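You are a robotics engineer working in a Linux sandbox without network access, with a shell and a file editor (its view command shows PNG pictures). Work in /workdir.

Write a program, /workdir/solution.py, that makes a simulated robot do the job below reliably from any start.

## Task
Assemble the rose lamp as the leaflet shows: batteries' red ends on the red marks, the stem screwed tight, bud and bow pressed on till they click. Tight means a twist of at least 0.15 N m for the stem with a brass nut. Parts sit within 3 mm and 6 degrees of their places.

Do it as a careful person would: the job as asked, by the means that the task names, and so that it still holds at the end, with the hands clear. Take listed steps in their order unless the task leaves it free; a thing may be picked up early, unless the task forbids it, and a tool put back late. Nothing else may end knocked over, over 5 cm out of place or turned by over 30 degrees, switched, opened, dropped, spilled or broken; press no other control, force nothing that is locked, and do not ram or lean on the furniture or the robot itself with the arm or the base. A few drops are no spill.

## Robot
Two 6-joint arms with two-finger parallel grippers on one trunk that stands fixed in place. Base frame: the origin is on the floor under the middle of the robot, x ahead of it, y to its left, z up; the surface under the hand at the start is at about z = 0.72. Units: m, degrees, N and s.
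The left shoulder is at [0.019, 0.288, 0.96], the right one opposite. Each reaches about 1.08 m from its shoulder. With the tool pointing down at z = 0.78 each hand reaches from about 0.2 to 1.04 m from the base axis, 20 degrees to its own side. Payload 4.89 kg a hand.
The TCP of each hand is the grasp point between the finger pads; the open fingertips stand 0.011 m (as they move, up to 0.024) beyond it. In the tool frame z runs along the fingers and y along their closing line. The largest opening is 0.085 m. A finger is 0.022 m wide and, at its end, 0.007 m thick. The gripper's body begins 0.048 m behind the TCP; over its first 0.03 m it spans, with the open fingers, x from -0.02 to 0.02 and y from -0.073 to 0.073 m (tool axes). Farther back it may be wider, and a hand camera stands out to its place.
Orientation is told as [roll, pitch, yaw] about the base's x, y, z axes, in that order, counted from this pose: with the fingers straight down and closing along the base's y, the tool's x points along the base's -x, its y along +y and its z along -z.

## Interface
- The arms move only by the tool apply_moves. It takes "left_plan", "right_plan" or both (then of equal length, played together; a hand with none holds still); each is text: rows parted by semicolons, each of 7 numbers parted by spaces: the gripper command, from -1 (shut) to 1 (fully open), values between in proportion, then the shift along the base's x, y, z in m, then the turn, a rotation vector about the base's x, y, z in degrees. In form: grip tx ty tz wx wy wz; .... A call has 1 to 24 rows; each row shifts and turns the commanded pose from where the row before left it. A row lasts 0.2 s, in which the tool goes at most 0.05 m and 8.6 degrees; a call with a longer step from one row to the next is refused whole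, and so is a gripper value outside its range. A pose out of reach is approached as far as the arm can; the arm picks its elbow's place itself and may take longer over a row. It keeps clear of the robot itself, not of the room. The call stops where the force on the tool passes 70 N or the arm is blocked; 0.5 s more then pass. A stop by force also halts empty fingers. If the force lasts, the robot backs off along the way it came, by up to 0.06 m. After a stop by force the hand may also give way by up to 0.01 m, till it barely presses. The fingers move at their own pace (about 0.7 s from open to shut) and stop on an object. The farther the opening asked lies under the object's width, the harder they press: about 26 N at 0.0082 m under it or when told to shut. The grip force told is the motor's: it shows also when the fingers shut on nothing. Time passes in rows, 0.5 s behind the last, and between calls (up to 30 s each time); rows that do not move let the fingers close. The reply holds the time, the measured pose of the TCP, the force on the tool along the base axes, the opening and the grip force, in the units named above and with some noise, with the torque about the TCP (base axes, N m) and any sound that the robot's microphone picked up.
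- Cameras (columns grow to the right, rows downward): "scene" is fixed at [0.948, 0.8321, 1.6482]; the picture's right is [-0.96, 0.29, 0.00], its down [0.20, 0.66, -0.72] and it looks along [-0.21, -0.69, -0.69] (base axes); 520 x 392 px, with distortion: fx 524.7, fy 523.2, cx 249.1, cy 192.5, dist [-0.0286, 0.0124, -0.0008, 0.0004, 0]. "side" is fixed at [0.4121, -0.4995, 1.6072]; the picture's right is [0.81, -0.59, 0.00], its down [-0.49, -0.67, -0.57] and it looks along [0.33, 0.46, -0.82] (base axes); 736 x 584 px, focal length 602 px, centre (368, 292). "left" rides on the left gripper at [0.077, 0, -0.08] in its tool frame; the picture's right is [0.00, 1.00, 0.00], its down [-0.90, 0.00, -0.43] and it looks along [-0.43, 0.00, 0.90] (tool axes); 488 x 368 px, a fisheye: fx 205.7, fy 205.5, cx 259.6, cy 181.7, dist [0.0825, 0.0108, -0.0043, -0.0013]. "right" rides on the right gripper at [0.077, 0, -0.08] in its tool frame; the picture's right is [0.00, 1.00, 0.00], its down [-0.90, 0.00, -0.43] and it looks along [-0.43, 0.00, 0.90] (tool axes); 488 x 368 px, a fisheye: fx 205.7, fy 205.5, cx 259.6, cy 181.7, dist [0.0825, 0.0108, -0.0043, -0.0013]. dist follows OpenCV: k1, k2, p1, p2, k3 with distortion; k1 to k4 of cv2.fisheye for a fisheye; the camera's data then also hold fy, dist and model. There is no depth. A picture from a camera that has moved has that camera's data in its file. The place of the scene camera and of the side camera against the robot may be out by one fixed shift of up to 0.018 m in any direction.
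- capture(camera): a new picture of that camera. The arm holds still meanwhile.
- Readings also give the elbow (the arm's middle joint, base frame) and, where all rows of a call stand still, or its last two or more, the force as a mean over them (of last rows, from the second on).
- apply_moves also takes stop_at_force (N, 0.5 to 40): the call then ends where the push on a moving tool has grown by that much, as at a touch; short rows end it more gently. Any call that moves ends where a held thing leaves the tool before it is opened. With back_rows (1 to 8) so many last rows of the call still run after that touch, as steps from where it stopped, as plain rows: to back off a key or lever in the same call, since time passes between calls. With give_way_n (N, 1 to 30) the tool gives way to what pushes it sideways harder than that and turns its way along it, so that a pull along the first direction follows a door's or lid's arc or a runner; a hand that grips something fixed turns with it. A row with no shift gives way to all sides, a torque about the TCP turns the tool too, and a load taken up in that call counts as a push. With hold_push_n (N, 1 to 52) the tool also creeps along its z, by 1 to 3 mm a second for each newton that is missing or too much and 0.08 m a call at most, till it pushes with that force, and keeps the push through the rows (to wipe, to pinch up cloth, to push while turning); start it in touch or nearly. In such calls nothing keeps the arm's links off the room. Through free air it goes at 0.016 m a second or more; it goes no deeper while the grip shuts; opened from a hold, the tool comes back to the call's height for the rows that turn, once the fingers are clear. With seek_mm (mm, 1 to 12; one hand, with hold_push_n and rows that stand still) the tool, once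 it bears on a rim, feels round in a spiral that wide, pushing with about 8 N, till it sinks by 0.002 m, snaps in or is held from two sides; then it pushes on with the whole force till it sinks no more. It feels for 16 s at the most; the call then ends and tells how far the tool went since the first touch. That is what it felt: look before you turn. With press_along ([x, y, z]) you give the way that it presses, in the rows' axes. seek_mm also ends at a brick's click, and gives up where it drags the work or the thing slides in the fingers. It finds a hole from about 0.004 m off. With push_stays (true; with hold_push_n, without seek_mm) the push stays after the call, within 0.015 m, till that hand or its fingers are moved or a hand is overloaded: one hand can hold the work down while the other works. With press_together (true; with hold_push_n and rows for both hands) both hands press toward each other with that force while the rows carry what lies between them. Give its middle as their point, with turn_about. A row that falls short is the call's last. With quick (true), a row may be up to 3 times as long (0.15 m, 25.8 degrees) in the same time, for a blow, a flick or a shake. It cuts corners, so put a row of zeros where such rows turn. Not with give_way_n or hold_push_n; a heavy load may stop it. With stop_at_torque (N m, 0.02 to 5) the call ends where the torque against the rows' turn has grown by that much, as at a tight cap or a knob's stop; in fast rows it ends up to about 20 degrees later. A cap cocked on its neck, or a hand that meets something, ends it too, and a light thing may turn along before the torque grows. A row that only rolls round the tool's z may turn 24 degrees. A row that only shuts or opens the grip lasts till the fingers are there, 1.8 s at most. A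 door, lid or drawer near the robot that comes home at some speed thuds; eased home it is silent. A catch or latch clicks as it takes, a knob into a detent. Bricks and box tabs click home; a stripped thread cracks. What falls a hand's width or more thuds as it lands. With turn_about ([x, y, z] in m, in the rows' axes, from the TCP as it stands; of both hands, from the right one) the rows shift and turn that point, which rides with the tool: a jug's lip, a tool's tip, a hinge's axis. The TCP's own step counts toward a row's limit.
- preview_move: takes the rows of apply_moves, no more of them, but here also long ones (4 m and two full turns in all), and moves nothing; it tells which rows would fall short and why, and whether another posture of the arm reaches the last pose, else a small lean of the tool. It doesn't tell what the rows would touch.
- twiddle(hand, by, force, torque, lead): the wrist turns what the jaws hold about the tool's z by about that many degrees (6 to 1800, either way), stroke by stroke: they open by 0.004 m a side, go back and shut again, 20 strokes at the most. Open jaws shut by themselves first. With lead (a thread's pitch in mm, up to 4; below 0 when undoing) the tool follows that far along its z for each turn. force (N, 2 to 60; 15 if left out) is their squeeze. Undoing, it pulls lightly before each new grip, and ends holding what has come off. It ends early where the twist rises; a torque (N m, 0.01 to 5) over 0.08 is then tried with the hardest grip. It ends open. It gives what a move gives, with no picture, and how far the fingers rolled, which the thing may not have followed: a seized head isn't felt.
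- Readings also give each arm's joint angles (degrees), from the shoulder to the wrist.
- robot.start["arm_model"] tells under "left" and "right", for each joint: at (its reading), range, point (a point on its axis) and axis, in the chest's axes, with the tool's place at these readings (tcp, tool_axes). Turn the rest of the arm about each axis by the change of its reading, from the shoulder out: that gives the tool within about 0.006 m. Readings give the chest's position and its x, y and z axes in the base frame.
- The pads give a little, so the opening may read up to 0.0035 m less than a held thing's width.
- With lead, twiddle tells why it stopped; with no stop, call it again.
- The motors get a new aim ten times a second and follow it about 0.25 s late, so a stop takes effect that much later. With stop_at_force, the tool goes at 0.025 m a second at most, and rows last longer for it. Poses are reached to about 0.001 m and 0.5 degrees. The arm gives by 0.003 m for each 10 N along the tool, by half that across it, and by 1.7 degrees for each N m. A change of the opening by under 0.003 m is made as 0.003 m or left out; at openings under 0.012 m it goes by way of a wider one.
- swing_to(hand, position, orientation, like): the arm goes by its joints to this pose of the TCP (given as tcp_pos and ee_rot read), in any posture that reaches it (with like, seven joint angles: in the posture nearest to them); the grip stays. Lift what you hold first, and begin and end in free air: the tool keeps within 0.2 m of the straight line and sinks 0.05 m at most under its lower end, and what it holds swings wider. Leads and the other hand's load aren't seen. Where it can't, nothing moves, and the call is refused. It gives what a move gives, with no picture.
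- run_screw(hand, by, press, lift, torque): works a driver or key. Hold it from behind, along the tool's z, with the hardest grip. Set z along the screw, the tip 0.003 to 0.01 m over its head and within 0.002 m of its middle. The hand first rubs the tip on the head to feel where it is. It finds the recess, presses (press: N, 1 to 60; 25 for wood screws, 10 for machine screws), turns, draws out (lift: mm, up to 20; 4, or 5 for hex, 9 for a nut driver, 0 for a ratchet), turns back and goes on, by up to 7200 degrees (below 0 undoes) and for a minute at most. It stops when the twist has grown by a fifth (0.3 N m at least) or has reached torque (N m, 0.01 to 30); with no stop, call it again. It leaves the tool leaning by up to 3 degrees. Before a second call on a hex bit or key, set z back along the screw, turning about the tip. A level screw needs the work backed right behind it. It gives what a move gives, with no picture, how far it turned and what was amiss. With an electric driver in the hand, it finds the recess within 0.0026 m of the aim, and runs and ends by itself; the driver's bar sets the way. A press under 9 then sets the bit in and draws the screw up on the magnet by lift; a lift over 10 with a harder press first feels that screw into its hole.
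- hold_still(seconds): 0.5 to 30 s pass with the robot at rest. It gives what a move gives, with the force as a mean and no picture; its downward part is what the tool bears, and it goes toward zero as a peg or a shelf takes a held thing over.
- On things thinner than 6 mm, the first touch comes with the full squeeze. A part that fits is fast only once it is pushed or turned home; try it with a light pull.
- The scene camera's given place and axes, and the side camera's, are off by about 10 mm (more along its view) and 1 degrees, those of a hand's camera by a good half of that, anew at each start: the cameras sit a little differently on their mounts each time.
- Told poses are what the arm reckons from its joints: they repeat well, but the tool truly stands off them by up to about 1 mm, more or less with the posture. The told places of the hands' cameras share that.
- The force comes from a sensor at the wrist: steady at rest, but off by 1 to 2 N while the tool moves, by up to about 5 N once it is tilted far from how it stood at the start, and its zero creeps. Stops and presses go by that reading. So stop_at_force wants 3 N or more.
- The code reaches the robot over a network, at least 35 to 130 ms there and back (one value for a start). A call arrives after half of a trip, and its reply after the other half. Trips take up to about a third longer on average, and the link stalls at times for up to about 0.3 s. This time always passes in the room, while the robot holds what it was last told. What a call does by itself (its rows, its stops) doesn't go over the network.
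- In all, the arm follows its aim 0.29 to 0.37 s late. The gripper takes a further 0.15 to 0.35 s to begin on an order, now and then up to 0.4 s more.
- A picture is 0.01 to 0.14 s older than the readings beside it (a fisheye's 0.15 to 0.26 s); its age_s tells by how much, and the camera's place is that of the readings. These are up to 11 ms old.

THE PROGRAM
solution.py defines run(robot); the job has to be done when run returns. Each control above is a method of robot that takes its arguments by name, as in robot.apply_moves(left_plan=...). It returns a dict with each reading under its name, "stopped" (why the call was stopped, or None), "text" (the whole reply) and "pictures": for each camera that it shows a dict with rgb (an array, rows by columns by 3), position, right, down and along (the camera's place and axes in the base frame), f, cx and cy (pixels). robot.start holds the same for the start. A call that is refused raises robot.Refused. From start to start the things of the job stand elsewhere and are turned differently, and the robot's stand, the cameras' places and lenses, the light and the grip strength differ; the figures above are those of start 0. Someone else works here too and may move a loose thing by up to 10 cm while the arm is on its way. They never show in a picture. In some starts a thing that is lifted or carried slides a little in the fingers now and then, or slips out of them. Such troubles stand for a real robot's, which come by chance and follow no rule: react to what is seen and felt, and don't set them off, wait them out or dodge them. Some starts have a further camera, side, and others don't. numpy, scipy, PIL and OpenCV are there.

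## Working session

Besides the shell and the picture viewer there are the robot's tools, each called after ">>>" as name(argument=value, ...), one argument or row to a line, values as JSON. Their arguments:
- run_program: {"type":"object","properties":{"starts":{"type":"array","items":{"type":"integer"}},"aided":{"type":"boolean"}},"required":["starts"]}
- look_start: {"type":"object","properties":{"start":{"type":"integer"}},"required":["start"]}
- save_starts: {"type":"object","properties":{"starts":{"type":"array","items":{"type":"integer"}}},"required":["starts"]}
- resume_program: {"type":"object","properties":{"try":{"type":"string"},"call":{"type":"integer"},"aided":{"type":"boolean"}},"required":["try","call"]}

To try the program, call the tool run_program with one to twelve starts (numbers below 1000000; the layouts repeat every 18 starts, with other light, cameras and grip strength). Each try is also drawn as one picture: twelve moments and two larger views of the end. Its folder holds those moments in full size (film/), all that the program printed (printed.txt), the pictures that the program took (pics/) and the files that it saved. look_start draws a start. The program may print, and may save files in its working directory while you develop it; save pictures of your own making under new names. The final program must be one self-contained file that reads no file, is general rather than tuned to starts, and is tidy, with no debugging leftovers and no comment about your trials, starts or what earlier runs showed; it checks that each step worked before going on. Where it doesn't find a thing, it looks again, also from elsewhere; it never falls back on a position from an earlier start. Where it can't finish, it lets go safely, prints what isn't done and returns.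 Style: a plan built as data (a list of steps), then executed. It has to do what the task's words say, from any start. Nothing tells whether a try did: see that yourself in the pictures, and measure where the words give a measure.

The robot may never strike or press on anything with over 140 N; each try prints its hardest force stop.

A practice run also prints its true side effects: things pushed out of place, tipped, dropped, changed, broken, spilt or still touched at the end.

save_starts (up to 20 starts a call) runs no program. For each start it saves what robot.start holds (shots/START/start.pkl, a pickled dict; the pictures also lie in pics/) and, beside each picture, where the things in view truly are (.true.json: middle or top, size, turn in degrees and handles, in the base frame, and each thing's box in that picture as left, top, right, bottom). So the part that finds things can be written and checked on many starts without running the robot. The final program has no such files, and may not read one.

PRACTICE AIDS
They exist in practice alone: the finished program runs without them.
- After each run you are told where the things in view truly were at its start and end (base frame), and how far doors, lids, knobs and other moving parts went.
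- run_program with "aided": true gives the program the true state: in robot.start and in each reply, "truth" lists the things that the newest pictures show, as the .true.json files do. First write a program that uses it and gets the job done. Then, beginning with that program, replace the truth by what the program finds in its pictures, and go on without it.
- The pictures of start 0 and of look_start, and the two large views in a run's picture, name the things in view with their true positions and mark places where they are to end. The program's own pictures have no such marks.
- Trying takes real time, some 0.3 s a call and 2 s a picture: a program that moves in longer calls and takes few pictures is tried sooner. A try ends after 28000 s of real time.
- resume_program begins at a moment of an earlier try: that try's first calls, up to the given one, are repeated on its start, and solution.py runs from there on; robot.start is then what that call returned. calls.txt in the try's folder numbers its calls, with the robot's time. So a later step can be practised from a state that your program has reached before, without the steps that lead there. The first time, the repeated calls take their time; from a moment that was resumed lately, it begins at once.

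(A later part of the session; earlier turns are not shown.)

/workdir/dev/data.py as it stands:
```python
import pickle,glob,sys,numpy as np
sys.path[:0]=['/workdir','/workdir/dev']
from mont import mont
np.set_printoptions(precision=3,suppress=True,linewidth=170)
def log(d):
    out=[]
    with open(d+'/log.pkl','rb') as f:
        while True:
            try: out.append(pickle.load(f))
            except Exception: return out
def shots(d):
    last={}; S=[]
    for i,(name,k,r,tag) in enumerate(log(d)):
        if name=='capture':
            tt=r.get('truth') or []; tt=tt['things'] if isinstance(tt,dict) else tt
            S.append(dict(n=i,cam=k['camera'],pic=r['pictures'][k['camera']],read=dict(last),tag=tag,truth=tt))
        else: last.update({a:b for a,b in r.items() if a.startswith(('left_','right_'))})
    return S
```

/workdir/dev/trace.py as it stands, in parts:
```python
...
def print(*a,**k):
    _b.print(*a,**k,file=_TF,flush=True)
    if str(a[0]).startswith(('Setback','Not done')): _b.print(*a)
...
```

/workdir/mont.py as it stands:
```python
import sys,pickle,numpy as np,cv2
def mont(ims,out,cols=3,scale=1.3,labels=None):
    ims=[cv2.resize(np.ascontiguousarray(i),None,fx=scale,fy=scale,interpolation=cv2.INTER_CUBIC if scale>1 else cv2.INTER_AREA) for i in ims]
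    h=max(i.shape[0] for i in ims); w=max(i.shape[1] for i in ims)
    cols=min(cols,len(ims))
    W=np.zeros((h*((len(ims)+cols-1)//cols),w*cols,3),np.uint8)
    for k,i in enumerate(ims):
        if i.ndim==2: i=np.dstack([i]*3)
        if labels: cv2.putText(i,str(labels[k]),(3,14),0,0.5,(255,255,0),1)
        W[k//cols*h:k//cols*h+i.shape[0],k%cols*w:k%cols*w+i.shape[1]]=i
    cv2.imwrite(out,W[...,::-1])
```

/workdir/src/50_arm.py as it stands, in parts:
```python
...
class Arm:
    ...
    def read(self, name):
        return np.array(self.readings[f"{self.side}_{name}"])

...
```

```bash
cd /workdir && cat src/50_arm* src/60_shop*
```

```text
# ---------------------------------------------------------------- the arms

@dataclass
class Load:
    part: Part
    hold: np.ndarray        # the part's pose in the tool frame
    seen: np.ndarray        # the same as the hand's camera showed it after the grip
    lean: float             # the tilt at which it can be set down

    @property
    def points(self):
        return moved(self.hold, self.part.points)


class Arm:
    def __init__(self, robot, side, table):
        self.robot, self.side, self.table, self.readings = robot, side, table, robot.start
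        self.shoulder = SHOULDER * MIRROR[side]
        self.grip, self.correction = FULL_OPENING, None
        self.load, self.sounds = None, []

    def read(self, name):
        return np.array(self.readings[f"{self.side}_{name}"])

    @property
    def pose(self):
        axes = Rotation.from_euler("xyz", self.read("ee_rot"), degrees=True).as_matrix()
        return frame(self.read("tcp_pos"), axes @ DOWN)

    @property
    def opening(self):
        return float(self.read("opening"))

    def call(self, control, **arguments):
        """Works a control of the robot and tells why it stopped early, if it did."""
        try:
            self.readings = control(**arguments)
        except self.robot.Refused as refusal:
            raise Setback(f"the robot refused a move: {refusal}") from refusal
        self.sounds += re.findall(r"\w+", str(self.readings.get("heard") or ""))
        if self.load and self.opening < 0.6 * self.load.part.grip.width * MM:
            raise Setback(f"the {self.unload().name} slipped out of the fingers")
        return self.readings["stopped"]

    def play(self, rows, **options):
        command = 2 * self.grip / FULL_OPENING - 1
        lines = [" ".join(f"{value:.6f}" for value in (command, *row)) for row in rows]
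        for first in range(0, len(lines), 24):
            plan = {f"{self.side}_plan": "; ".join(lines[first:first + 24])}
            if stopped := self.call(self.robot.apply_moves, **plan, **options):
                return stopped
        return None

    def rows(self, poses, pace):
        rows = []
        for start, end in itertools.pairwise([self.pose, *poses]):
            step = np.r_[(end - start)[:3, 3], turn_between(start, end)]
            count = int(max(gap(start, end) / pace, np.linalg.norm(step[3:]) / 8.4)) + 1
            rows += [step / count] * count
        return rows

    def follow(self, poses, pace=0.035):
        if stopped := self.play(self.rows([*poses, poses[-1]], pace)):
            raise Setback(f"the {self.side} arm was stopped: {stopped}")

    def settle(self, pose, pace=0.015):
        """Goes straight to a pose nearby and corrects what it missed it by."""
        for _ in range(3):
            if gap(self.pose, pose) > 0.0002 or abs(turn_between(self.pose, pose)).max() > 0.25:
                self.follow([pose], pace)

    def feel(self, pose, pace=0.001, force=4):
        """Creeps toward a pose; tells whether a touch ended the move."""
        return bool(self.play(self.rows([pose], pace), stop_at_force=force))

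    def rise(self, height):
        goal = within_reach(self.side, shifted(self.pose, UP * height))
        for _ in range(2):
            if gap(self.pose, goal) > 0.001:
                self.follow([goal], 0.012)

    def open_to(self, opening):
        self.grip = min(opening, FULL_OPENING)
        self.play(np.zeros((1, 6)))

    def unload(self):
        load, self.load = self.load, None
        self.table.note(load.part, self.pose @ load.hold)
        return load.part

    def release(self, slack):
        self.unload()
        self.open_to(self.opening + slack)

    def look(self):
        self.call(self.robot.hold_still, seconds=0.5)
        picture = self.robot.capture(camera=self.side)["pictures"][self.side]
        correction = np.eye(4) if self.correction is None else self.correction
        return View(picture, self.pose, self.opening, correction)

    def effort(self, poses):
        """A cost for how far the wrist must roll to each pose."""
        return abs(Posture(self.side, poses).roll - Posture(self.side, self.pose).roll) / 400

    def twist(self, centre, samples=1):
        """The torque on the hand about the upright through a point."""
        twists = []
        for _ in range(samples):
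            self.call(self.robot.hold_still, seconds=0.5)
            lever = np.cross(self.read("tcp_pos") - centre, self.read("mean force"))
            twists.append((self.read("moment") + lever)[2])
        return np.mean(twists)


# ---------------------------------------------------------------- looking, moving and carrying

# Poses of the right hand as x, y, z, spin and pitch; the left hand mirrors them.
PARKED = (0.42, -0.5, 1.0, 0, 0)
LOOKOUTS = [(0.55, -0.45, 1.08, 0, 0), (0.8, -0.42, 1.04, -50, 0), (0.85, -0.25, 1.0, 60, 10),
            (0.7, -0.2, 1.0, 130, 10), (0.8, -0.05, 1.0, 10, 0), (0.64, -0.1, 1.0, -40, 10),
            (0.58, 0.12, 1.06, 20, 0)]


@dataclass
class Grasp:
    arm: Arm
    pose: np.ndarray
    opening: float
    rise: float             # how far above the pose the fingers are clear of the part
    lean: float             # the tilt at which the part can be set down
    direct: bool            # whether it can go straight onto the lamp


def ways_to_grip(part, pose):
    """Tool poses that grip the part, each with its pitch, a tilt to set the part down at,
    whether the grip is true enough for mounting, and a cost."""
    grip, lies = part.grip, tilt(pose)
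    spins = np.arange(0, 360, grip.step)
    if 30 < lies < 150:
        spins = np.degrees(np.arctan2(pose[2, 1], pose[2, 0])) + np.r_[-15:16:15, 165:196:15]
    pitches = (0, 10, 20, 30, 40, 50, 60, 75, 90, 105, 120, 135, 160, 180)
    for pitch, bite in itertools.product(np.union1d(pitches, np.negative(pitches)), (11, 7, 4.5)):
        slant = abs(pitch)
        lean = 0 if slant <= 60 else 80 if lies > 120 and slant <= 135 else lies
        heights = np.add(grip.tips if slant <= 20 else [grip.aslant], 11 * np.sin(np.radians(slant)))
        for (rank, height), spin in itertools.product(enumerate(heights), spins):
            tool = pose @ spun(spin) @ pinch(grip.width, height, pitch, bite)
            if tilt(tool) > 118:
                cost = ((180 - tilt(tool)) ** 2 + (slant - lean) ** 2) / 45 ** 2 + lean / 20
                true = lies < 1 and slant <= 20 and bite == 11
                yield tool, slant, lean, true, cost + 0.3 * rank + (11 - bite) / 15


class Workshop:
    def __init__(self, robot):
        self.table, self.chance, self.failures = Table(), np.random.default_rng(0), 0
        self.failed_grasps = []
        self.arms = [Arm(robot, side, self.table) for side in ("left", "right")]

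    def nearest(self, point):
        return min(self.arms, key=lambda arm: np.linalg.norm(arm.shoulder - point))

    @property
    def fitter(self):
        """The arm that reaches the lamp best."""
        return self.nearest(self.table.places[BASE][:3, 3])

    def station(self, arm, x, y, z, spin, pitch):
        mirror = MIRROR[arm.side]
        pose = spun(spin * mirror[1]) @ pitched(pitch) @ frame(axes=DOWN)
        return within_reach(arm.side, shifted(pose, mirror * [x, y, z]))

    def park(self, arm):
        if gap(arm.pose, self.station(arm, *PARKED)) > 0.02:
            self.route(arm, self.station(arm, *PARKED))

    def route(self, arm, goal):
        """Goes up, across at the lowest free level, and down to the goal."""
        clearance, ends = Clearance(self.table), (arm.pose, goal)
        for level in np.arange(min(end[2, 3] for end in ends), 1.25, 0.015):
            up, over = (within_reach(arm.side, shifted(end, UP * max(level - end[2, 3], 0)))
                        for end in ends)
            across = np.array([up, *sweep(arm.side, up, over)])
            if clearance.airy(arm, across).all():
                return arm.follow([up, *across, over, goal])
        raise Setback(f"the {arm.side} arm has no free way")

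    def travel(self, arm, goal):
        self.park(next(other for other in self.arms if other is not arm))
        self.route(arm, goal)

    def look_at(self, arm, point, nearer=0.0, aside=0.0):
        """A picture of the point from above, the camera so much nearer to the arm and aside."""
        inward = unit((arm.shoulder - point) * [1, 1, 0])
        pulls = lattice((-0.03, 0, 0.03, 0.06, 0.1, 0.15), (-0.04, 0, 0.04), np.arange(0.17, 0.46, 0.03))
        eyes = point + (pulls + [nearer, aside, 0]) @ [inward, np.cross(UP, inward), UP]
        attitudes = [arm.pose[:3, :3]] if arm.load else [turn([0, pitch, 0]) @ DOWN
                                                         for pitch in (0, -20, 20)]
        hands = np.concatenate([SPINS @ frame(axes=axes) @ frame(-CAMERA) for axes in attitudes])
        poses = np.concatenate([shifted(hands, eye) for eye in eyes])
        clearance = Clearance(self.table)
        hidden = clearance.headroom(np.linspace(point, eyes, 30, axis=1)[:, 12:], 0.009) < 0
        costs = np.repeat(abs(pulls) @ [20, 25, 8] + 3 * hidden, len(hands))
        costs += arm.effort(poses) - tilt(poses) / 25
        rays = unit(moved(np.linalg.inv(poses), point[None])[:, 0] - CAMERA)
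        shown = (rays @ CAMERA_AXIS > 0.82) & (rays[:, 0] > (-0.1 if arm.load else -0.55))
        for batch in np.array_split(poses[shown][np.argsort(costs[shown])], 60):
            for pose in batch[clearance.airy(arm, batch)]:
                self.travel(arm, pose)
                return arm.look()
        raise Setback("there is no free place to look from")

    def inspect(self, arm, point):
        return [self.look_at(arm, point, *offset)
                for offset in ((0.005, 0.055), (0.065, 0), (0.005, -0.055))]

    def survey(self):
        """Looks over the whole table, finds the loose parts and charts the rest."""
        views = []
        for arm in self.arms:
            own = []
            for lookout in LOOKOUTS:
                detour = self.chance.uniform(-1, 1, 5) * [0.02, 0.04, 0, 15, 0]
                self.travel(arm, self.station(arm, *lookout + detour * (arm.correction is not None)))
                arm.open_to(FULL_OPENING)
                own.append(arm.look())
            if arm.correction is None:
                arm.correction = calibrate(own)
            views += [view.corrected(arm.correction) for view in own]
        loose = [part for part in KIT if part not in self.table.lamp]
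        for part in loose:
            self.table.places.pop(part, None)
        for part in (BASE, *loose):
            self.table.search(views, part, np.ones(GROUND.shape[:2], bool))
        self.table.chart(views)

    def locate(self, part):
        """Finds a loose part from close by, and notes which of its neighbours have moved."""
        table = self.table
        for _ in range(4):
            if part not in table.places:
                self.survey()
            if part not in table.places:
                break
            point, raised = part.focus(table.places[part]), part.levels(table.places[part]).min() - TABLE
            views = self.inspect(self.nearest(point), point)
            if not any(table.search(views, part, around(point, radius), level)
                       for radius, level in ((0.02, raised), (0.25, 0), (0.25, 0.027))):
                del table.places[part]
            elif (np.linalg.norm(part.focus(table.places[part]) - point) < 0.02 and
                  np.median([agreement([view], part.pieces, table.places[part]) for view in views]) > CONVINCING):
                return table.recheck(views, point)
        raise Setback(f"the {part.name} was not found")

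    def sight(self, arm, part):
        """Measures where a part of the lamp is from straight above; gives the picture."""
        for _ in range(3):
            known = self.table.places[part]
            view = self.look_at(arm, part.focus(known))
            free = view.corrected(arm.correction)
            if arm.load:
                free.hide(arm.load.part.blocks, view.tool @ arm.load.hold)
            pose = fit([free], part.pieces, known, SLIDING, (8, 5, 3, 3))
            if agreement([free], part.pieces, pose) < 0.4:
                self.table.search(self.inspect(arm, part.focus(known)), BASE, around(known[:3, 3], 0.25))
                continue
            self.table.note(part, pose)
            if gap(known, pose) < 0.006:
                return view
        raise Setback(f"the {part.name} is not in sight")

    def stands(self, part, hold, lean, spots):
        """Tool poses that set the held part on one of the spots, and a cost for each."""
        tool = np.linalg.inv(hold)
        pose = part.grounded(frame(axes=turn(lean * unit(np.cross(UP, tool[:3, 2])))))
        pose = shifted(pose, -part.middle(pose) * [1, 1, 0])
        poses = np.concatenate([shifted(SPINS @ pose @ tool, spot) for spot in spots])
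        return poses, np.repeat(0.06 * np.arange(len(spots)), len(SPINS)) + (poses @ hold)[:, 0, 2]

    def choose_grasp(self, step):
        """The best grip that takes the step's part to the lamp, or to a handier place."""
        part, pose = step.part, self.table.places[step.part]
        tools, slants, leans, true, costs = map(np.array, zip(*ways_to_grip(part, pose)))
        for failed in self.failed_grasps:
            costs += 3 * np.exp(-((tools - failed) ** 2).sum(1) @ [3, 3, 3, 2500])
        rise, clearance = min(np.ptp(part.levels(pose)), 0.07) + 0.012, Clearance(self.table, [part])
        spots, options = self.table.free_spots(part, pose[:3, 3], self.fitter.shoulder), []
        for arm, slack in itertools.product(self.arms, (16, 8)):
            opening = (part.grip.width + slack) * MM
            total = costs + clearance.costs(arm.side, tools, opening, rise) - slack / 16
            for i in np.flatnonzero(np.isfinite(total)):
                if true[i] and slants[i] <= step.slant * (arm is self.fitter):
                    options.append((total[i] + slants[i] / 10, arm, i, opening, True))
                options.append((total[i] + 3, arm, i, opening, False))
        for _, arm, i, opening, direct in sorted(options, key=lambda option: option[0])[:300]:
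            hold = np.linalg.inv(tools[i]) @ pose
            if direct:
                way = step.way_in(self.table, arm, hold)
            else:
                way = clearance.easiest(arm, *self.stands(part, hold, leans[i], spots), opening, 0.07)
            if way is not None:
                return Grasp(arm, tools[i], opening, rise, leans[i], direct)
        raise Setback(f"no hand can get at the {part.name}")

    def take(self, part, grasp):
        arm, pose = grasp.arm, self.table.places[part]
        arm.open_to(grasp.opening)
        self.hover(arm, grasp.pose, grasp.rise)
        self.failed_grasps.append(grasp.pose)
        view = arm.look()
        seen = fit([view], part.pieces, pose, SLIDING, (6, 4, 3))
        if gap(seen, pose) > 0.005 or agreement([view], part.pieces, seen) < 0.3:
            raise Setback(f"the {part.name} has moved")
        if arm.feel(grasp.pose, 0.002, 5):
            if gap(arm.pose, grasp.pose) > 0.003:
                arm.rise(grasp.rise)
                raise Setback(f"something is in the way of the {part.name}")
            arm.follow([shifted(arm.pose, UP * 0.002)])
        arm.open_to(0)
        if abs(arm.opening / MM - part.grip.width) > 1.5 + 0.06 * part.grip.width:
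            arm.open_to(grasp.opening)
            arm.rise(grasp.rise)
            raise Setback(f"the fingers did not close well on the {part.name}")
        seen = fit([arm.look()], part.pieces, pose, SLIDING, (6, 4, 3, 3))
        arm.load = Load(part, *np.linalg.inv(arm.pose) @ [pose, seen], grasp.lean)
        del self.table.places[part], self.failed_grasps[-1]
        arm.rise(0.02)

    def hover(self, arm, pose, rise):
        self.travel(arm, shifted(pose, UP * rise))
        arm.settle(shifted(pose, UP * rise))

    def put_down(self, arm):
        load = arm.load
        spots = self.table.free_spots(load.part, arm.pose[:3, 3], self.fitter.shoulder)
        poses, costs = self.stands(load.part, load.hold, load.lean, spots)
        pose = Clearance(self.table).easiest(arm, poses, costs, arm.opening + 0.014, 0.07)
        if pose is None:
            raise Setback(f"there is no room to set the {load.part.name} down")
        self.hover(arm, pose, 0.02)
        arm.feel(shifted(pose, -UP * 0.005))
        arm.release(0.014)
        arm.rise(0.07)

    def fetch(self, step):
        """Gets the step's part into a hand that can mount it; gives that arm."""
        for _ in range(4):
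            self.locate(step.part)
            grasp = self.choose_grasp(step)
            self.take(step.part, grasp)
            if grasp.direct:
                return grasp.arm
            self.put_down(grasp.arm)
        raise Setback(f"the {step.part.name} could not be stood up within reach")

    def free_hands(self):
        """Sets down whatever is held: on a free spot, or else on what lies below it."""
        for arm in self.arms:
            with suppress(Setback):
                if arm.load:
                    self.put_down(arm)
            with suppress(Setback):
                if arm.load:
                    arm.feel(shifted(arm.pose, UP * (TABLE - arm.pose[2, 3])), 0.003)
                    arm.release(0.014)
                    arm.rise(0.07)

    def carry_out(self, step):
        for self.failures in range(ATTEMPTS):
            try:
                step.do(self)
                return True
            except Setback as setback:
                print(f"Setback at '{step.words}': {setback}.")
                self.free_hands()
        return False
```

```bash
cd /workdir && cat src/70_steps* dev/trace.py
```

```text
# ---------------------------------------------------------------- the steps

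@dataclass
class Survey:
    words: str

    def do(self, shop):
        shop.survey()
        missing = [part.name for part in KIT if part not in shop.table.places]
        if BASE.name in missing or missing and shop.failures < 2:
            raise Setback(f"not found: {', '.join(missing)}")


@dataclass
class Mount:
    """Lowers a part onto the lamp, feels for its way in and gauges how it sits. In mm."""
    words: str
    part: Part
    seat: float             # its foot above the table when it is home
    entry: float            # with its foot below this it has found its way in
    gauge: float = 0        # the opening at which the fingertips bear on its top
    slack: float = 8        # how far the fingers open to let go
    guide: Part = BASE      # what it is centred on
    slant = 20              # how far the hand may lean, for the sake of reach
    pushes = (12, 25)       # N, in turn, for as long as it is not home

    def do(self, shop):
        table = shop.table
        if not (self.over_seat(table) and self.secure(shop, shop.fitter)):
            arm = shop.fetch(self)
            self.aim(shop, arm)
            self.insert(shop, arm)
            self.let_go(table, arm)
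            if not self.secure(shop, arm):
                raise Setback(f"the {self.part.name} is not home")
        table.lamp.append(self.part)

    def home(self, table):
        return frame([*table.places[self.guide][:2, 3], TABLE + self.seat * MM])

    def seats(self, table):
        return self.home(table) @ SPINS

    def rise(self, table):
        """How far above its seat the part is clear of the lamp."""
        top = max(part.levels(table.places[part]).max() for part in table.lamp)
        return top + 0.012 - self.home(table)[2, 3]

    def over_seat(self, table):
        pose = table.places.get(self.part)
        return pose is not None and np.hypot(*(pose - self.home(table))[:2, 3]) < 0.006

    def way_in(self, table, arm, hold):
        """The tool's pose with the part home, or None."""
        opening = (self.part.grip.width + self.slack) * MM
        clearance = Clearance(table, [self.part, *table.lamp])
        return clearance.easiest(arm, self.seats(table) @ np.linalg.inv(hold), 0, opening, self.rise(table))

    def aim(self, shop, arm):
        view, load = shop.sight(arm, self.guide), arm.load
        expected = view.tool @ load.seen
        seen = fit([view], self.part.pieces, expected, SLIDING, (8, 5, 3, 3))
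        if gap(seen, expected) > (1.2 + 0.4 * shop.failures) * MM:
            raise Setback(f"the {self.part.name} has slid in the fingers")
        return view

    def insert(self, shop, arm):
        pose = self.way_in(shop.table, arm, arm.load.hold)
        if pose is None:
            raise Setback("the lamp is out of reach")
        shop.hover(arm, pose, self.rise(shop.table))
        entered = self.probe(arm, pose, spiral(0.0012, 3), self.entry - self.seat)
        if entered is None:
            raise Setback(f"the {self.part.name} does not find its way in")
        return entered

    def probe(self, arm, pose, offsets, shortfall):
        """Tries the offsets until the hand gets within the shortfall of the pose's height."""
        for offset in offsets:
            goal = shifted(pose, offset)
            if offset.any():
                arm.follow([shifted(arm.pose, UP * 0.002)])
                arm.settle(shifted(goal, UP * (arm.pose - goal)[2, 3]))
            arm.feel(shifted(goal, -UP * 0.002))
            if (arm.pose - goal)[2, 3] < shortfall * MM:
                return goal
        return None

    def let_go(self, table, arm):
        arm.release(self.slack * MM)
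        self.withdraw(table, arm)

    def withdraw(self, table, arm):
        top = max(part.levels(table.places[part]).max() for part in (self.part, *table.lamp))
        arm.rise(top + 0.036 - arm.pose[2, 3])

    def is_home(self, arm, excess):
        return abs(excess) < 0.0022

    def secure(self, shop, arm):
        """Touches the part's top, and presses on it if need be; tells whether it is home."""
        table, height = shop.table, self.part.height / MM
        slants = np.array([0, -10, 10, -20, 20])
        seats, rise = self.seats(table), max(self.rise(table) - self.part.height, 0) + 0.03
        poses = np.concatenate([seats @ pinch(self.gauge, height + 9 * np.sin(np.radians(abs(slant))), slant, 19 if slant else 11)
                                for slant in slants])
        pose = Clearance(table, [self.part, *table.lamp]).easiest(
            arm, poses, np.repeat(abs(slants) / 5, len(seats)), self.gauge * MM, rise)
        if pose is None:
            raise Setback("the lamp is out of reach")
        arm.open_to(self.gauge * MM)
        shop.hover(arm, pose, rise)
        arm.feel(shifted(pose, -UP * 0.005))
        for push in self.pushes:
            excess = (arm.pose - pose)[2, 3]
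            if excess > -0.0035 and not self.is_home(arm, excess):
                arm.play(np.zeros((10, 6)), hold_push_n=push, press_along=[0, 0, -1])
        excess = (arm.pose - pose)[2, 3]
        table.note(self.part, shifted(self.home(table), UP * excess))
        arm.rise(rise)
        return self.is_home(arm, excess)


class LayBattery(Mount):
    def do(self, shop):
        if not self.over_seat(shop.table):
            self.find_bay(shop.table, shop.sight(shop.fitter, BASE))
        super().do(shop)

    def find_bay(self, table, view):
        table.note(BASE, bay_heading(view, table.places[BASE]))

    def home(self, table):
        return table.places[BASE] @ frame(np.array([0, -BAY, self.seat]) * MM)

    def seats(self, table):
        return self.home(table)[None]

    def aim(self, shop, arm):
        self.find_bay(shop.table, super().aim(shop, arm))

    def secure(self, shop, arm):
        if not super().secure(shop, arm):
            return False
        view = shop.sight(arm, BASE)
        home = self.home(shop.table)
        seen = fit([view], self.part.pieces, home, SLIDING, (4, 3, 3))
        return gap(seen, home) < 0.003 and agreement([view], self.part.pieces, seen) > 0.4


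class ScrewOn(Mount):
    slant = 0
    pushes = ()

    def let_go(self, table, arm):
        arm.unload()
        for _ in range(6):
            if arm.call(arm.robot.twiddle, hand=arm.side, by=720, force=15, torque=0.2, lead=1.0):
                break
        arm.open_to(0.02)
        self.withdraw(table, arm)


class Thread(Mount):
    """Slides a part down the stem."""

    def insert(self, shop, arm):
        pose = super().insert(shop, arm)
        if (arm.pose - pose)[2, 3] > 0.003:
            self.probe(arm, pose, ring(0.0007, 6), 3)


class ClickOn(Mount):
    pushes = (30, 45, 52)

    def insert(self, shop, arm):
        arm.sounds.clear()
        super().insert(shop, arm)

    def is_home(self, arm, excess):
        catches = [sound for sound in arm.sounds if sound in ("snap", "click", "pop")]
        return super().is_home(arm, excess) and bool(catches) and catches[-1] != "pop"


@dataclass
class Tighten:
    """Turns the stem by its nut, bearing down so that the base cannot turn along."""
    words: str
    torque: float           # N m

    def do(self, shop):
        arm, table = shop.fitter, shop.table
        shop.sight(arm, BASE)
        nut = np.array([*table.places[BASE][:2, 3], TABLE + 0.0445])
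        poses = frame(nut) @ SPINS @ pinch(25.4, 0, -15, 12.7)
        spare = np.roll(Posture(arm.side, poses).reachable, 2) & (Posture(arm.side, poses).roll < 120)
        pose = Clearance(table, table.lamp).easiest(arm, poses[spare], 0, 0.034, 0.095)
        if pose is None:
            raise Setback("the nut is out of reach")
        arm.open_to(0.034)
        shop.hover(arm, pose, 0.095)
        try:
            arm.feel(pose, 0.002, 5)
            self.wrench(arm, nut, pose, 0.004 + 0.001 * shop.failures)
        finally:
            arm.open_to(0.034)
            arm.rise(0.095)

    def wrench(self, arm, nut, pose, press):
        zero = arm.twist(nut, 8)
        arm.open_to(0)
        if gap(arm.pose, pose) > 0.003 or not 0.023 < arm.opening < 0.0268:
            raise Setback("the fingers are not on the nut")
        arm.play([[0, 0, -press, 0, 0, 0]])
        for _ in range(12):
            arm.play([[0, 0, 0, 0, 0, -1.5]] * 2, turn_about=(nut - arm.pose[:3, 3]).tolist())
            if all(arm.twist(nut, samples) - zero > self.torque for samples in (1, 5)):
                return
        raise Setback("the nut is not tight yet")


ATTEMPTS = 6
PLAN = [
    Survey("find the parts"),
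    LayBattery("lay in the first battery", BATTERIES[0], seat=8, entry=10, slack=3.2),
    LayBattery("lay in the second battery", BATTERIES[1], seat=8, entry=10, slack=3.2),
    Mount("put the cover in", COVER, seat=23, entry=27, gauge=14),
    ScrewOn("screw the stem on", STEM, seat=41, entry=48.5),
    Tighten("tighten the stem", torque=0.21),
    Thread("slide the leaf sleeve on", SLEEVE, seat=54, entry=122.5, gauge=10),
    Thread("slide the calyx on", CALYX, seat=88, entry=122.5, gauge=12),
    Thread("slide the red cup on", RED_CUP, seat=102, entry=122.5, gauge=46),
    Thread("slide the pink cup on", PINK_CUP, seat=110, entry=122.5, gauge=28, slack=4),
    ClickOn("press the bud on", BUD, seat=119, entry=122.5),
    Mount("put the dome on", DOME, seat=27, entry=29.5),
    ClickOn("press the bow on", BOW, seat=206, entry=209.5, guide=DOME),
]


def run(robot):
    shop, steps = Workshop(robot), list(PLAN)
    while steps and shop.carry_out(steps[0]):
        print(f"Done: {steps.pop(0).words}.")
    for arm in shop.arms:
        with suppress(Setback):
            shop.park(arm)
    if steps:
        print(f"Not done: {'; '.join(step.words for step in steps)}.")

import pickle as _pickle, time as _time, traceback as _tb
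np.set_printoptions(precision=4,suppress=True,linewidth=200)
_TN={'base':'lamp base','first battery':'battery','second battery':'battery','stem':'brass','red cup':'red petal','pink cup':'pink petal','leaf sleeve':'sleeve'}
import builtins as _b
_TF=open('trace.txt','w')
def print(*a,**k):
    _b.print(*a,**k,file=_TF,flush=True)
    if str(a[0]).startswith(('Setback','Not done')): _b.print(*a)
class _Recorder:
    def __init__(s, robot):
        s._r = robot; s.start = robot.start; s.Refused = robot.Refused
        s.f = open('log.pkl', 'wb'); s.n = 0; s.truth = {}; s.tag = ''; s.time=0
        s._log('start', {}, robot.start)
    def _log(s, name, k, r):
        r = dict(r); s.time=r.get('time',s.time)
        if name == 'start': r['pictures'] = {}
        _pickle.dump((name, k, r, s.tag), s.f); s.f.flush()
        tt = r.get('truth') or []
        tt = tt['things'] if isinstance(tt, dict) else tt
        new = {}
        for t in tt: new.setdefault(t['name'], []).append(t)
        if name in ('start', 'capture'): s.truth.update(new)
        extra = [x[:150] for x in r['text'].split('\n') if not x.startswith(('left_', 'right_', 'chest', 'time', 'taken','strokes')) and 'joints allow' not in x and 'changed by as much' not in x and 'stops so far' not in x]
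        if extra and name != 'start': print('  >>', s.n, r.get('time'), extra)
    def __getattr__(s, name):
        def call(**k):
            r = getattr(s._r, name)(**k); s.n += 1; s._log(name, k, r); return r
        return call
def _say(*a): print('   ',_R.n,*a)
def _err(part,pose):
    c=part.middle(pose); out=f'{part.name} {c.round(4)} tilt {tilt(pose):.0f}'
    T=[t for n in _R.truth if _TN.get(part.name,part.name) in n for t in _R.truth[n]]
    if T:
        t=min(T,key=lambda t:np.linalg.norm(t['centre']-c)); out+=f' | err {((c-t["centre"])/MM).round(1)} true tilt {t["tilt"]}'
        if part in (BASE,*BATTERIES): out+=f' yaw {np.degrees(np.arctan2(pose[1,0],pose[0,0])):.1f}/{t["yaw"]}'
    return out
def _wrap(cls,name,after):
    f=getattr(cls,name)
    def g(*a,**k):
        old=_R.tag; _R.tag=old+'/'+name
        try: r=f(*a,**k)
        finally: _R.tag=old
        try: after(r,*a,**k)
        except Exception: _tb.print_exc()
        return r
    setattr(cls,name,g)
def _state(shop): return dict(places={p.name:v for p,v in shop.table.places.items()},lamp=[p.name for p in shop.table.lamp],fixtures=shop.table.fixtures.astype(np.float32),top=shop.table.top,corr=[a.correction for a in shop.arms],n=_R.n)
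_wrap(Workshop,'survey',lambda r,s:_say('survey missing',[p.name for p in KIT if p not in s.table.places]))
_wrap(Workshop,'locate',lambda r,s,p:_say('locate',_err(p,s.table.places[p])))
_wrap(Workshop,'sight',lambda r,s,a,p:_say('sight',_err(p,s.table.places[p]),'cam',((r.pose-s.table.places[p])[:3,3]).round(2),'a %.2f'%agreement([r],p.pieces,s.table.places[p]),*(['drift',((np.linalg.inv(r.tool)@fit([r],a.load.part.pieces,r.tool@a.load.seen,SLIDING,(8,5,3,3))-a.load.seen)[:3,3]/MM).round(1),'\n          held',_err(a.load.part,a.pose@a.load.hold)] if a.load else [])))
_wrap(Workshop,'choose_grasp',lambda g,s,st:_say('grasp',g.arm.side,'direct' if g.direct else f'relay lean {g.lean:.0f}',f'tilt {180-tilt(g.pose):.0f} open {g.opening:.3f} roll {Posture(g.arm.side,g.pose).roll:.0f} cost {Clearance(s.table,[st.part]).costs(g.arm.side,g.pose[None],g.opening,g.rise)[0]:.2f}'))
_wrap(Workshop,'take',lambda r,s,p,g:_say('took',g.arm.opening,'seen-hold',((g.arm.load.seen-g.arm.load.hold)[:3,3]/MM).round(1)))
_wrap(Workshop,'put_down',lambda r,s,a:_say('put',a.pose[:3,3].round(3),f'tilt {180-tilt(a.pose):.0f}'))
_wrap(Arm,'feel',lambda r,a,p,*x:_say('feel',r,((a.pose-p)[:3,3]/MM).round(1),a.read('ft_force')) if r or 'take' not in _R.tag else 0)
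_wrap(Arm,'twist',lambda r,a,c,n=1:print(f'[{n}:{r:.2f}]',end=''))
_wrap(Mount,'secure',lambda r,st,s,a:_say('secure',r,'excess %.1f'%((s.table.places[st.part]-st.home(s.table))[2,3]/MM)))
_wrap(Workshop,'carry_out',lambda r,s,st:(_pickle.dump(_state(s),open('state%d.pkl'%PLAN.index(st),'wb')),_say('== t',_R.time,'real %.0f cpu %.0f'%(_time.time()-_T0,_time.process_time()))))
_run=run
def run(robot):
    global _R,_T0
    _R=_Recorder(robot); _T0=_time.time(); _run(_R)
```

```bash
cd /workdir && ls runs | tail -12 && cat dev/ed.py dev/lab.py dev/calls.py && ls runs/034_start1 runs/034_start2 && W=260 ./tl 034_start2 "cover in" | head -60
```

```text
030_start25
030_start26
030_start30
030_start34
031_start30
032_start2
033_start1
033_start11
033_start2
034_start1
034_start11
035_start1
def sub(f,*pairs):
    import glob
    f=glob.glob('/workdir/src/'+f+'*')[0] if f[0].isdigit() else f
    s=open(f).read()
    for a,b in zip(pairs[::2],pairs[1::2]):
        assert a in s,(f,a); s=s.replace(a,b)
    open(f,'w').write(s)
from data import *
import glob as _g, time, os
for _f in sorted(_g.glob('/workdir/src/*.py')): exec(compile(open(_f).read(),_f,'exec'))
DIRS=sorted(glob.glob('runs/029_*')+glob.glob('runs/030_*'))
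def tool_of(r,h): return frame(r[h+'_tcp_pos'],Rotation.from_euler('xyz',r[h+'_ee_rot'],degrees=True).as_matrix()@DOWN)
def mkview(s,corr=np.eye(4)):
    v=View(s['pic'],tool_of(s['read'],s['cam']),s['read'][s['cam']+'_opening'],corr); v.s=s; return v
def views_of(d):
    C=pickle.load(open('dev/cal2.pkl','rb')); return [mkview(s,C[d,s['cam']]) for s in shots(d)]
def overlay(v,pieces,P,size=260,reach=3):
    px=v.project(moved(P,np.vstack([p for _,p in pieces]))); c=(px.min(0)+px.max(0))/2; r=np.ptp(px,axis=0).max()*0.6+2; k=size/2/r
    im=cv2.warpAffine(v.rgb,np.array([[k,0,size/2-k*c[0]],[0,k,size/2-k*c[1]]]),(size,size),flags=cv2.INTER_CUBIC)
    tr=traced(v,pieces,P,reach)
    if tr:
        for p,f in zip(tr[1],tr[4]): cv2.circle(im,tuple(((p-c)*k+size/2).round().astype(int)),1,(0,255,255) if f else (0,0,255),-1)
    return im
class Fake:
    Refused=KeyError
    def __init__(s,start): s.start=start
def shop_of(d,k):
    st=pickle.load(open(f'{d}/state{k}.pkl','rb')); L=log(d); r=[x[2] for x in L[:st['n']+1] if x[0]!='capture'][-1]
    shop=Workshop(Fake(r)); T=shop.table; N={p.name:p for p in KIT}
    T.places={N[n]:v for n,v in st['places'].items()}; T.lamp=[N[n] for n in st['lamp']]; T.fixtures=st['fixtures'].astype(float).round(5); T.top=st.get('top')
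    for a,c in zip(shop.arms,st['corr']): a.correction=c
    return shop
def hmap(T): return cv2.applyColorMap((np.sqrt((T.heights(())-TABLE).clip(0)/0.3)*255).astype(np.uint8),cv2.COLORMAP_TURBO)[::-1,::-1,::-1]
def run_views(d):
    c=dict(zip(('left','right'),pickle.load(open(sorted(glob.glob(d+'/state*.pkl'))[0],'rb'))['corr'])); return [mkview(s,c[s['cam']]) for s in shots(d)]
from lab import *
L=log('runs/'+sys.argv[1]); h=sys.argv[2]
for i in range(int(sys.argv[3]),int(sys.argv[4])+1):
    name,k,r,tag=L[i]
    if name=='capture': continue
    print(i,name[:5],r[h+'_tcp_pos'],r[h+'_ee_rot'],'F',r.get(h+'_mean force',r[h+'_ft_force']),'M',r[h+'_moment'],r[h+'_opening'],r[h+'_finger_force'],r[h+'_joint angles'][-1])
runs/034_start1:
calls.txt
film
film.png
log.pkl
pics
printed.txt
solution.py
state0.pkl
state1.pkl
state2.pkl
state3.pkl
state4.pkl
trace.txtls: cannot access 'runs/034_start2': No such file or directory
```

View /workdir/start0/pics/000_side.png

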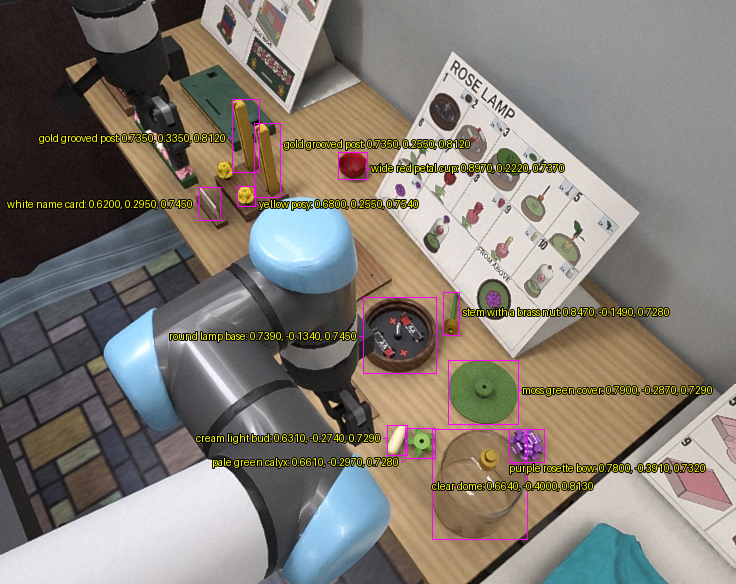

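```bash
cd /workdir && W=260 ./tl 034_start1 "cover in" | head -50; echo ------; W=260 ./tl 034_start11 "cover in" | head -40; echo -----;  W=260 ./tl 033_start2 "cover in" | head -30
```

```text
Done: put the cover in.
 215 locate stem [0.6574 0.2604 0.7289] tilt 99 | err [ 0.4 0.4 -0.1] 98
 215 grasp left relay lean 0 tilt 49 open 0.023 roll 91 cost 0.08
 227 took 0.0067 seen-hold [-0.2 0.1 -0.3]
 232 feel True [-0.2 0.2 5.2] [ 3.3 -0.8 -0.1]
 234 put [0.65 0.216 0.833] tilt 50
 243 locate stem [0.6566 0.1973 0.7625] tilt 0 | err [-0.4 0.3 0.5] 0
 243 grasp left direct tilt 0 open 0.023 roll 4 cost 0.00
 256 took 0.0067 seen-hold [ 0. 0.1 -0. ]
 259 sight base [ 0.7806 -0.0298 0.745 ] tilt 0 | err [0.6 0.2 0. ] 0 cam [0. 0. 0.19] a 0.76 drift [ 0.2 -0.1 0. ] 
 264 feel True [-0.1 0.2 8. ] [0.4 0.1 1.5]
 >> 265 536.7 ['fingers rolled: 720.0']
 >> 266 586.0 ['fingers rolled: 720.0']
 >> 267 635.5 ['fingers rolled: 720.0']
 >> 268 683.9 ['fingers rolled: 394.0', 'stopped: the grip shut on nothing']
 277 feel False [-0.4 -0.7 -0.7] [ 1.1 -0.6 -0.3]
 278 secure False excess -5.7
Setback at 'screw the stem on': the stem is not home.
 288 feel False [ 0.2 0.2 -0.6] [-0.1 0.2 0.4]
 289 secure False excess -5.6
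 359 survey missing []
 428 survey missing ['stem']
Setback at 'screw the stem on': the stem was not found.
 489 survey missing []
 560 survey missing []
 630 survey missing []
 700 survey missing []
Setback at 'screw the stem on': the stem was not found.
 771 survey missing []
 841 survey missing []
 911 survey missing []
 982 survey missing ['stem']
Setback at 'screw the stem on': the stem was not found.
 1043 survey missing []
 1113 survey missing []
 1183 survey missing []
 1253 survey missing []
Setback at 'screw the stem on': the stem was not found.
 1324 survey missing []
 1395 survey missing ['stem']
Setback at 'screw the stem on': the stem was not found.
Not done: screw the stem on; tighten the stem; slide the leaf sleeve on; slide the calyx on; slide the red cup on; slide the pink cup on; press the bud on; put the dome on; press the bow on.
------
Done: put the cover in.
 212 locate stem [0.8898 0.2778 0.7284] tilt 98 | err [-0.2 -0.2 0.4] 98
 212 grasp left relay lean 98 tilt 22 open 0.023 roll -51 cost 0.62
 224 took 0.0066 seen-hold [0.7 1.6 0.3]
 229 feel True [-0. 0. 5.1] [0.1 0.2 0.6]
 231 put [ 0.799 -0.019 0.817] tilt 22
 243 locate stem [ 0.7859 -0.034 0.7285] tilt 98 | err [ 0.9 -1. 0.5] 98
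 243 grasp right relay lean 0 tilt 38 open 0.023 roll -26 cost 0.21
 255 took 0.0066 seen-hold [-2. -0.9 1.6]
 261 feel True [ 0.4 -0. 5.3] [ 1.6 0.4 -0.6]
 263 put [ 0.756 -0.065 0.831] tilt 60
 272 locate stem [ 0.7735 -0.0756 0.7673] tilt 0 | err [ 0.5 -0.6 5.3] 0
 272 grasp right direct tilt 0 open 0.023 roll -3 cost 0.00
 285 took 0.0066 seen-hold [ 2.7 -0. -0. ]
 288 sight base [ 0.8783 -0.1018 0.745 ] tilt 0 | err [ 0.3 -1.8 0. ] 0 cam [-0. -0. 0.2] a 0.77 drift [-0.3 -0.6 0. ] 
 293 feel True [ 0. 0.1 12.9] [-0.8 0.6 0.9]
 298 feel True [-0.1 0.4 13.1] [-0.2 0.6 0.9]
 303 feel True [ 0.5 0.6 13.1] [-0.5 0. 1.1]
 308 feel True [-0.3 -0. 12.9] [-0.4 0.2 0.7]
 313 feel True [ 0. 0.1 13. ] [-0.3 0.1 0.8]
 318 feel True [ 0.3 0.2 13.2] [-0.5 0. 0.4]
 323 feel True [-0.3 0.1 13.2] [-0.5 0.3 0. ]
 328 feel True [ 0.2 0. 13.2] [0.3 0.1 0.8]
 333 feel True [-0. -0.7 13.4] [-0.1 0.4 0.1]
 338 feel True [ 0.5 0. 13.2] [-0.2 0.1 0.9]
 343 feel True [-0.7 0.9 13.2] [0. 0.9 0.3]
 348 feel True [ 0.3 -0.4 13.1] [-0.3 0.3 1. ]
 353 feel True [-0.1 0.1 13.3] [-0.2 0. 0.7]
 358 feel True [ 0.4 -0.5 13.5] [-0.6 -0.3 0.9]
 363 feel True [ 0.1 -0.6 13.8] [-0.4 0.1 0.9]
 368 feel True [ 0.3 -0.3 13.7] [-0.2 0.5 0.5]
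 373 feel True [ 0.1 0.7 13.7] [0.1 0.3 0.8]
 378 feel True [ 0.3 -0.4 13.7] [0.6 0.2 1.1]
 383 feel True [-0.6 0.1 13.5] [-0.1 0.3 0.5]
 388 feel True [ 0.3 0. 14.5] [0.2 0.4 0.2]
 393 feel True [-0.4 0.5 13.6] [-0.3 0.5 0.9]
 398 feel True [ 0.6 1.2 13.4] [-0.4 0.5 0.7]
 403 feel True [ 0.4 0.2 13.4] [-0.1 0.4 0.3]
 408 feel True [-0.3 0.5 13.6] [-0.3 0.7 1. ]
 413 feel True [ 0.2 -0. 13.5] [0.2 0.2 0.3]
-----
Done: put the cover in.
 216 locate stem [0.8407 0.2438 0.7287] tilt 99 | err [ 0.7 -0.2 -0.3] 98
 216 grasp left relay lean 99 tilt 21 open 0.023 roll -13 cost 0.20
 224 feel True [-0.5 -0.2 0.9] [-0.6 -1.8 -1.2]
 230 took 0.0067 seen-hold [-1.2 -0.9 -0.5]
 235 feel True [-0.3 0.3 5.1] [-0.8 -1.5 -0.2]
 237 put [0.634 0.169 0.828] tilt 21
 246 locate stem [0.6112 0.1701 0.7304] tilt 101 | err [-0.8 0.1 4.4] 102
 246 grasp right relay lean 0 tilt 51 open 0.023 roll -141 cost 0.19
 260 took 0.0067 seen-hold [-0.5 0.2 -0.6]
 266 feel True [0.3 0.7 5.1] [-1. 0.3 -0.3]
 268 put [0.646 0.155 0.833] tilt 50
 279 locate stem [0.6561 0.1711 0.7625] tilt 0 | err [ 0.1 -0.9 0.5] 0
 279 grasp right direct tilt 0 open 0.023 roll -7 cost 0.00
 294 took 0.0067 seen-hold [-0.4 -0.5 -0. ]
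Setback at 'screw the stem on': the base is not in sight.
 335 feel True [0. 0.4 4.9] [ 0.7 -0.2 0.8]
 337 put [ 0.834 -0.208 0.838] tilt 0
 346 locate stem [ 0.8354 -0.2072 0.7625] tilt 0 | err [ 0.4 -0.2 0.5] 0
 346 grasp right direct tilt 0 open 0.023 roll -44 cost 0.02
 360 took 0.0067 seen-hold [0.3 1. 0. ]
Setback at 'screw the stem on': the base is not in sight.
 401 feel True [0.4 0.6 5.9] [ 0.5 -0.2 0.8]
 403 put [ 0.834 -0.206 0.838] tilt 0
 412 locate stem [ 0.8343 -0.2058 0.7625] tilt 0 | err [0.3 0.2 0.5] 0
 412 grasp right direct tilt 0 open 0.023 roll -117 cost 0.13
 425 took 0.0067 seen-hold [ 0.1 0.1 -0. ]
Setback at 'screw the stem on': the base is not in sight.
 466 feel True [ 0.5 -0. 5.1] [ 0.9 -0.2 0.6]
 468 put [ 0.835 -0.207 0.837] tilt 0
```

```bash
cd /workdir && cat dev/data.py; ./py - <<'E'
from lab import *
for d in ('034_start1','034_start11'):
    L=log('runs/'+d)
    for i,(name,k,r,tag) in enumerate(L):
        if name=='twiddle':
            if L[i-1][0]!='twiddle': print(d,i-1,L[i-1][2]['right_tcp_pos'],L[i-1][2]['right_ft_force'])
            print(i,r['right_tcp_pos'],r['right_ft_force'],r['stopped'],{k:v for k,v in r.items() if not k.startswith(('left','right','chest','text','truth','pictures'))})
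            t=r['text']
print(t[-900:])
E
```

```text
import pickle,glob,sys,numpy as np
sys.path[:0]=['/workdir','/workdir/dev']
from mont import mont
np.set_printoptions(precision=3,suppress=True,linewidth=170)
def log(d):
    out=[]
    with open(d+'/log.pkl','rb') as f:
        while True:
            try: out.append(pickle.load(f))
            except Exception: return out
def shots(d):
    last={}; S=[]
    for i,(name,k,r,tag) in enumerate(log(d)):
        if name=='capture':
            tt=r.get('truth') or []; tt=tt['things'] if isinstance(tt,dict) else tt
            S.append(dict(n=i,cam=k['camera'],pic=r['pictures'][k['camera']],read=dict(last),tag=tag,truth=tt))
        else: last.update({a:b for a,b in r.items() if a.startswith(('left_','right_'))})
    return S
034_start1 264 [0.4192, -0.5002, 1.0001] [-0.2, 0.2, 0.2]
265 [0.4192, -0.5002, 1.0001] [0.0, 0.5, 0.2] None {'stopped': None, 'time': 536.7, 'fingers rolled': 720.0, 'strokes': 5}
266 [0.4192, -0.5002, 1.0001] [0.3, 0.4, 0.4] None {'stopped': None, 'time': 586.0, 'fingers rolled': 720.0, 'strokes': 5}
267 [0.4192, -0.5002, 1.0001] [-0.2, 0.3, 0.2] None {'stopped': None, 'time': 635.5, 'fingers rolled': 720.0, 'strokes': 5}
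268 [0.4192, -0.5002, 1.0001] [-0.3, -0.1, 0.2] the grip shut on nothing {'stopped': 'the grip shut on nothing', 'time': 683.9, 'fingers rolled': 394.0, 'strokes': 4}
034_start11 510 [0.8824, -0.1035, 0.814] [-0.1, 1.0, 0.0]
511 [0.8815, -0.1036, 0.8118] [-0.2, 0.2, 0.3] None {'stopped': None, 'time': 924.0, 'fingers rolled': 720.0, 'strokes': 6}
512 [0.8813, -0.104, 0.8113] [-0.6, 0.1, -0.2] None {'stopped': None, 'time': 976.5, 'fingers rolled': 720.0, 'strokes': 6}
513 [0.8793, -0.1039, 0.8134] [-0.8, 0.5, -0.4] None {'stopped': None, 'time': 1050.5, 'fingers rolled': 510.0, 'strokes': 10}
514 [0.8799, -0.1047, 0.8143] [-0.2, 0.4, 0.3] it turns too hard, or the strokes slip, at about 0.14 N m {'stopped': 'it turns too hard, or the strokes slip, at about 0.14 N m', 'time': 1086.4, 'fingers rolled': 114.0, 'strokes': 5}
time: 1086.4
left_tcp_pos: [0.4192, 0.5004, 1.0006]
left_ee_rot: [0.4, 0.0, -0.1]
left_ft_force: [1.0, -0.5, 0.8]
left_mean force: [1.04, -0.36, 0.3]
left_moment: [0.08, 0.12, -0.01]
left_opening: 0.0207
left_finger_force: 0.1
left_joint angles: [-33.7, -17.8, 0.0, 126.0, 108.5, 90.3, -33.9]
left_elbow: [-0.0441, 0.3418, 1.3648]
right_tcp_pos: [0.8799, -0.1047, 0.8143]
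right_ee_rot: [0.3, -1.9, 11.1]
right_ft_force: [-0.2, 0.4, 0.3]
right_mean force: [-0.24, 0.29, 0.13]
right_moment: [-0.07, -0.01, 0.0]
right_opening: 0.0129
right_finger_force: 0.0
right_joint angles: [12.2, 63.5, 0.0, 40.9, 106.3, 89.7, 1.0]
right_elbow: [0.4301, -0.3329, 1.1499]
chest position: [0.0, -0.0001, 0.96]
chest axes: [[1.0, 0.0, 0.0], [0.0, 1.0, 0.0], [0.0, 0.0, 1.0]]
fingers rolled: 114.0
strokes: 5
stopped: it turns too hard, or the strokes slip, at about 0.14 N m
```

```bash
cd /workdir && ./py - <<'E'
from lab import *
for d in sorted(glob.glob('runs/*')):
    if not os.path.exists(d+'/log.pkl') or 'twiddle' not in open(d+'/calls.txt').read(): continue
    L=log(d)
    for i,x in enumerate(L):
        name,k,r=x[:3]
        if name=='twiddle':
            h=k['hand']
            if L[i-1][0]!='twiddle': 
                p=[y for y in L[:i] if y[0]!='capture'][-1][2]
                print(d,i-1,p[h+'_tcp_pos'],p[h+'_ft_force'],{a:b for a,b in k.items() if a!='hand'})
            print('  ',i,r[h+'_tcp_pos'],r[h+'_ee_rot'],r.get('fingers rolled'),r.get('strokes'),(r['stopped'] or '')[:70])
E
```

```text
runs/034_start1 264 [0.7805, -0.0296, 0.8137] [0.4, 0.1, 1.5] {'by': 720, 'force': 15, 'torque': 0.2, 'lead': 1.0}
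   265 [0.7807, -0.0302, 0.8114] [-0.2, -0.4, -165.6] 720.0 5 
   266 [0.781, -0.0312, 0.8083] [-0.3, 0.2, -165.8] 720.0 5 
   267 [0.7811, -0.0302, 0.806] [-0.1, 0.7, -165.7] 720.0 5 
   268 [0.7818, -0.0313, 0.8042] [0.6, 0.1, -43.9] 394.0 4 the grip shut on nothing
runs/034_start11 510 [0.8824, -0.1035, 0.814] [-0.1, 1.0, 0.0] {'by': 720, 'force': 15, 'torque': 0.2, 'lead': 1.0}
   511 [0.8815, -0.1036, 0.8118] [0.1, -0.9, -44.4] 720.0 6 
   512 [0.8813, -0.104, 0.8113] [1.0, -1.3, -44.1] 720.0 6 
   513 [0.8793, -0.1039, 0.8134] [1.2, -1.6, -28.1] 510.0 10 
   514 [0.8799, -0.1047, 0.8143] [0.3, -1.9, 11.1] 114.0 5 it turns too hard, or the strokes slip, at about 0.14 N m
```

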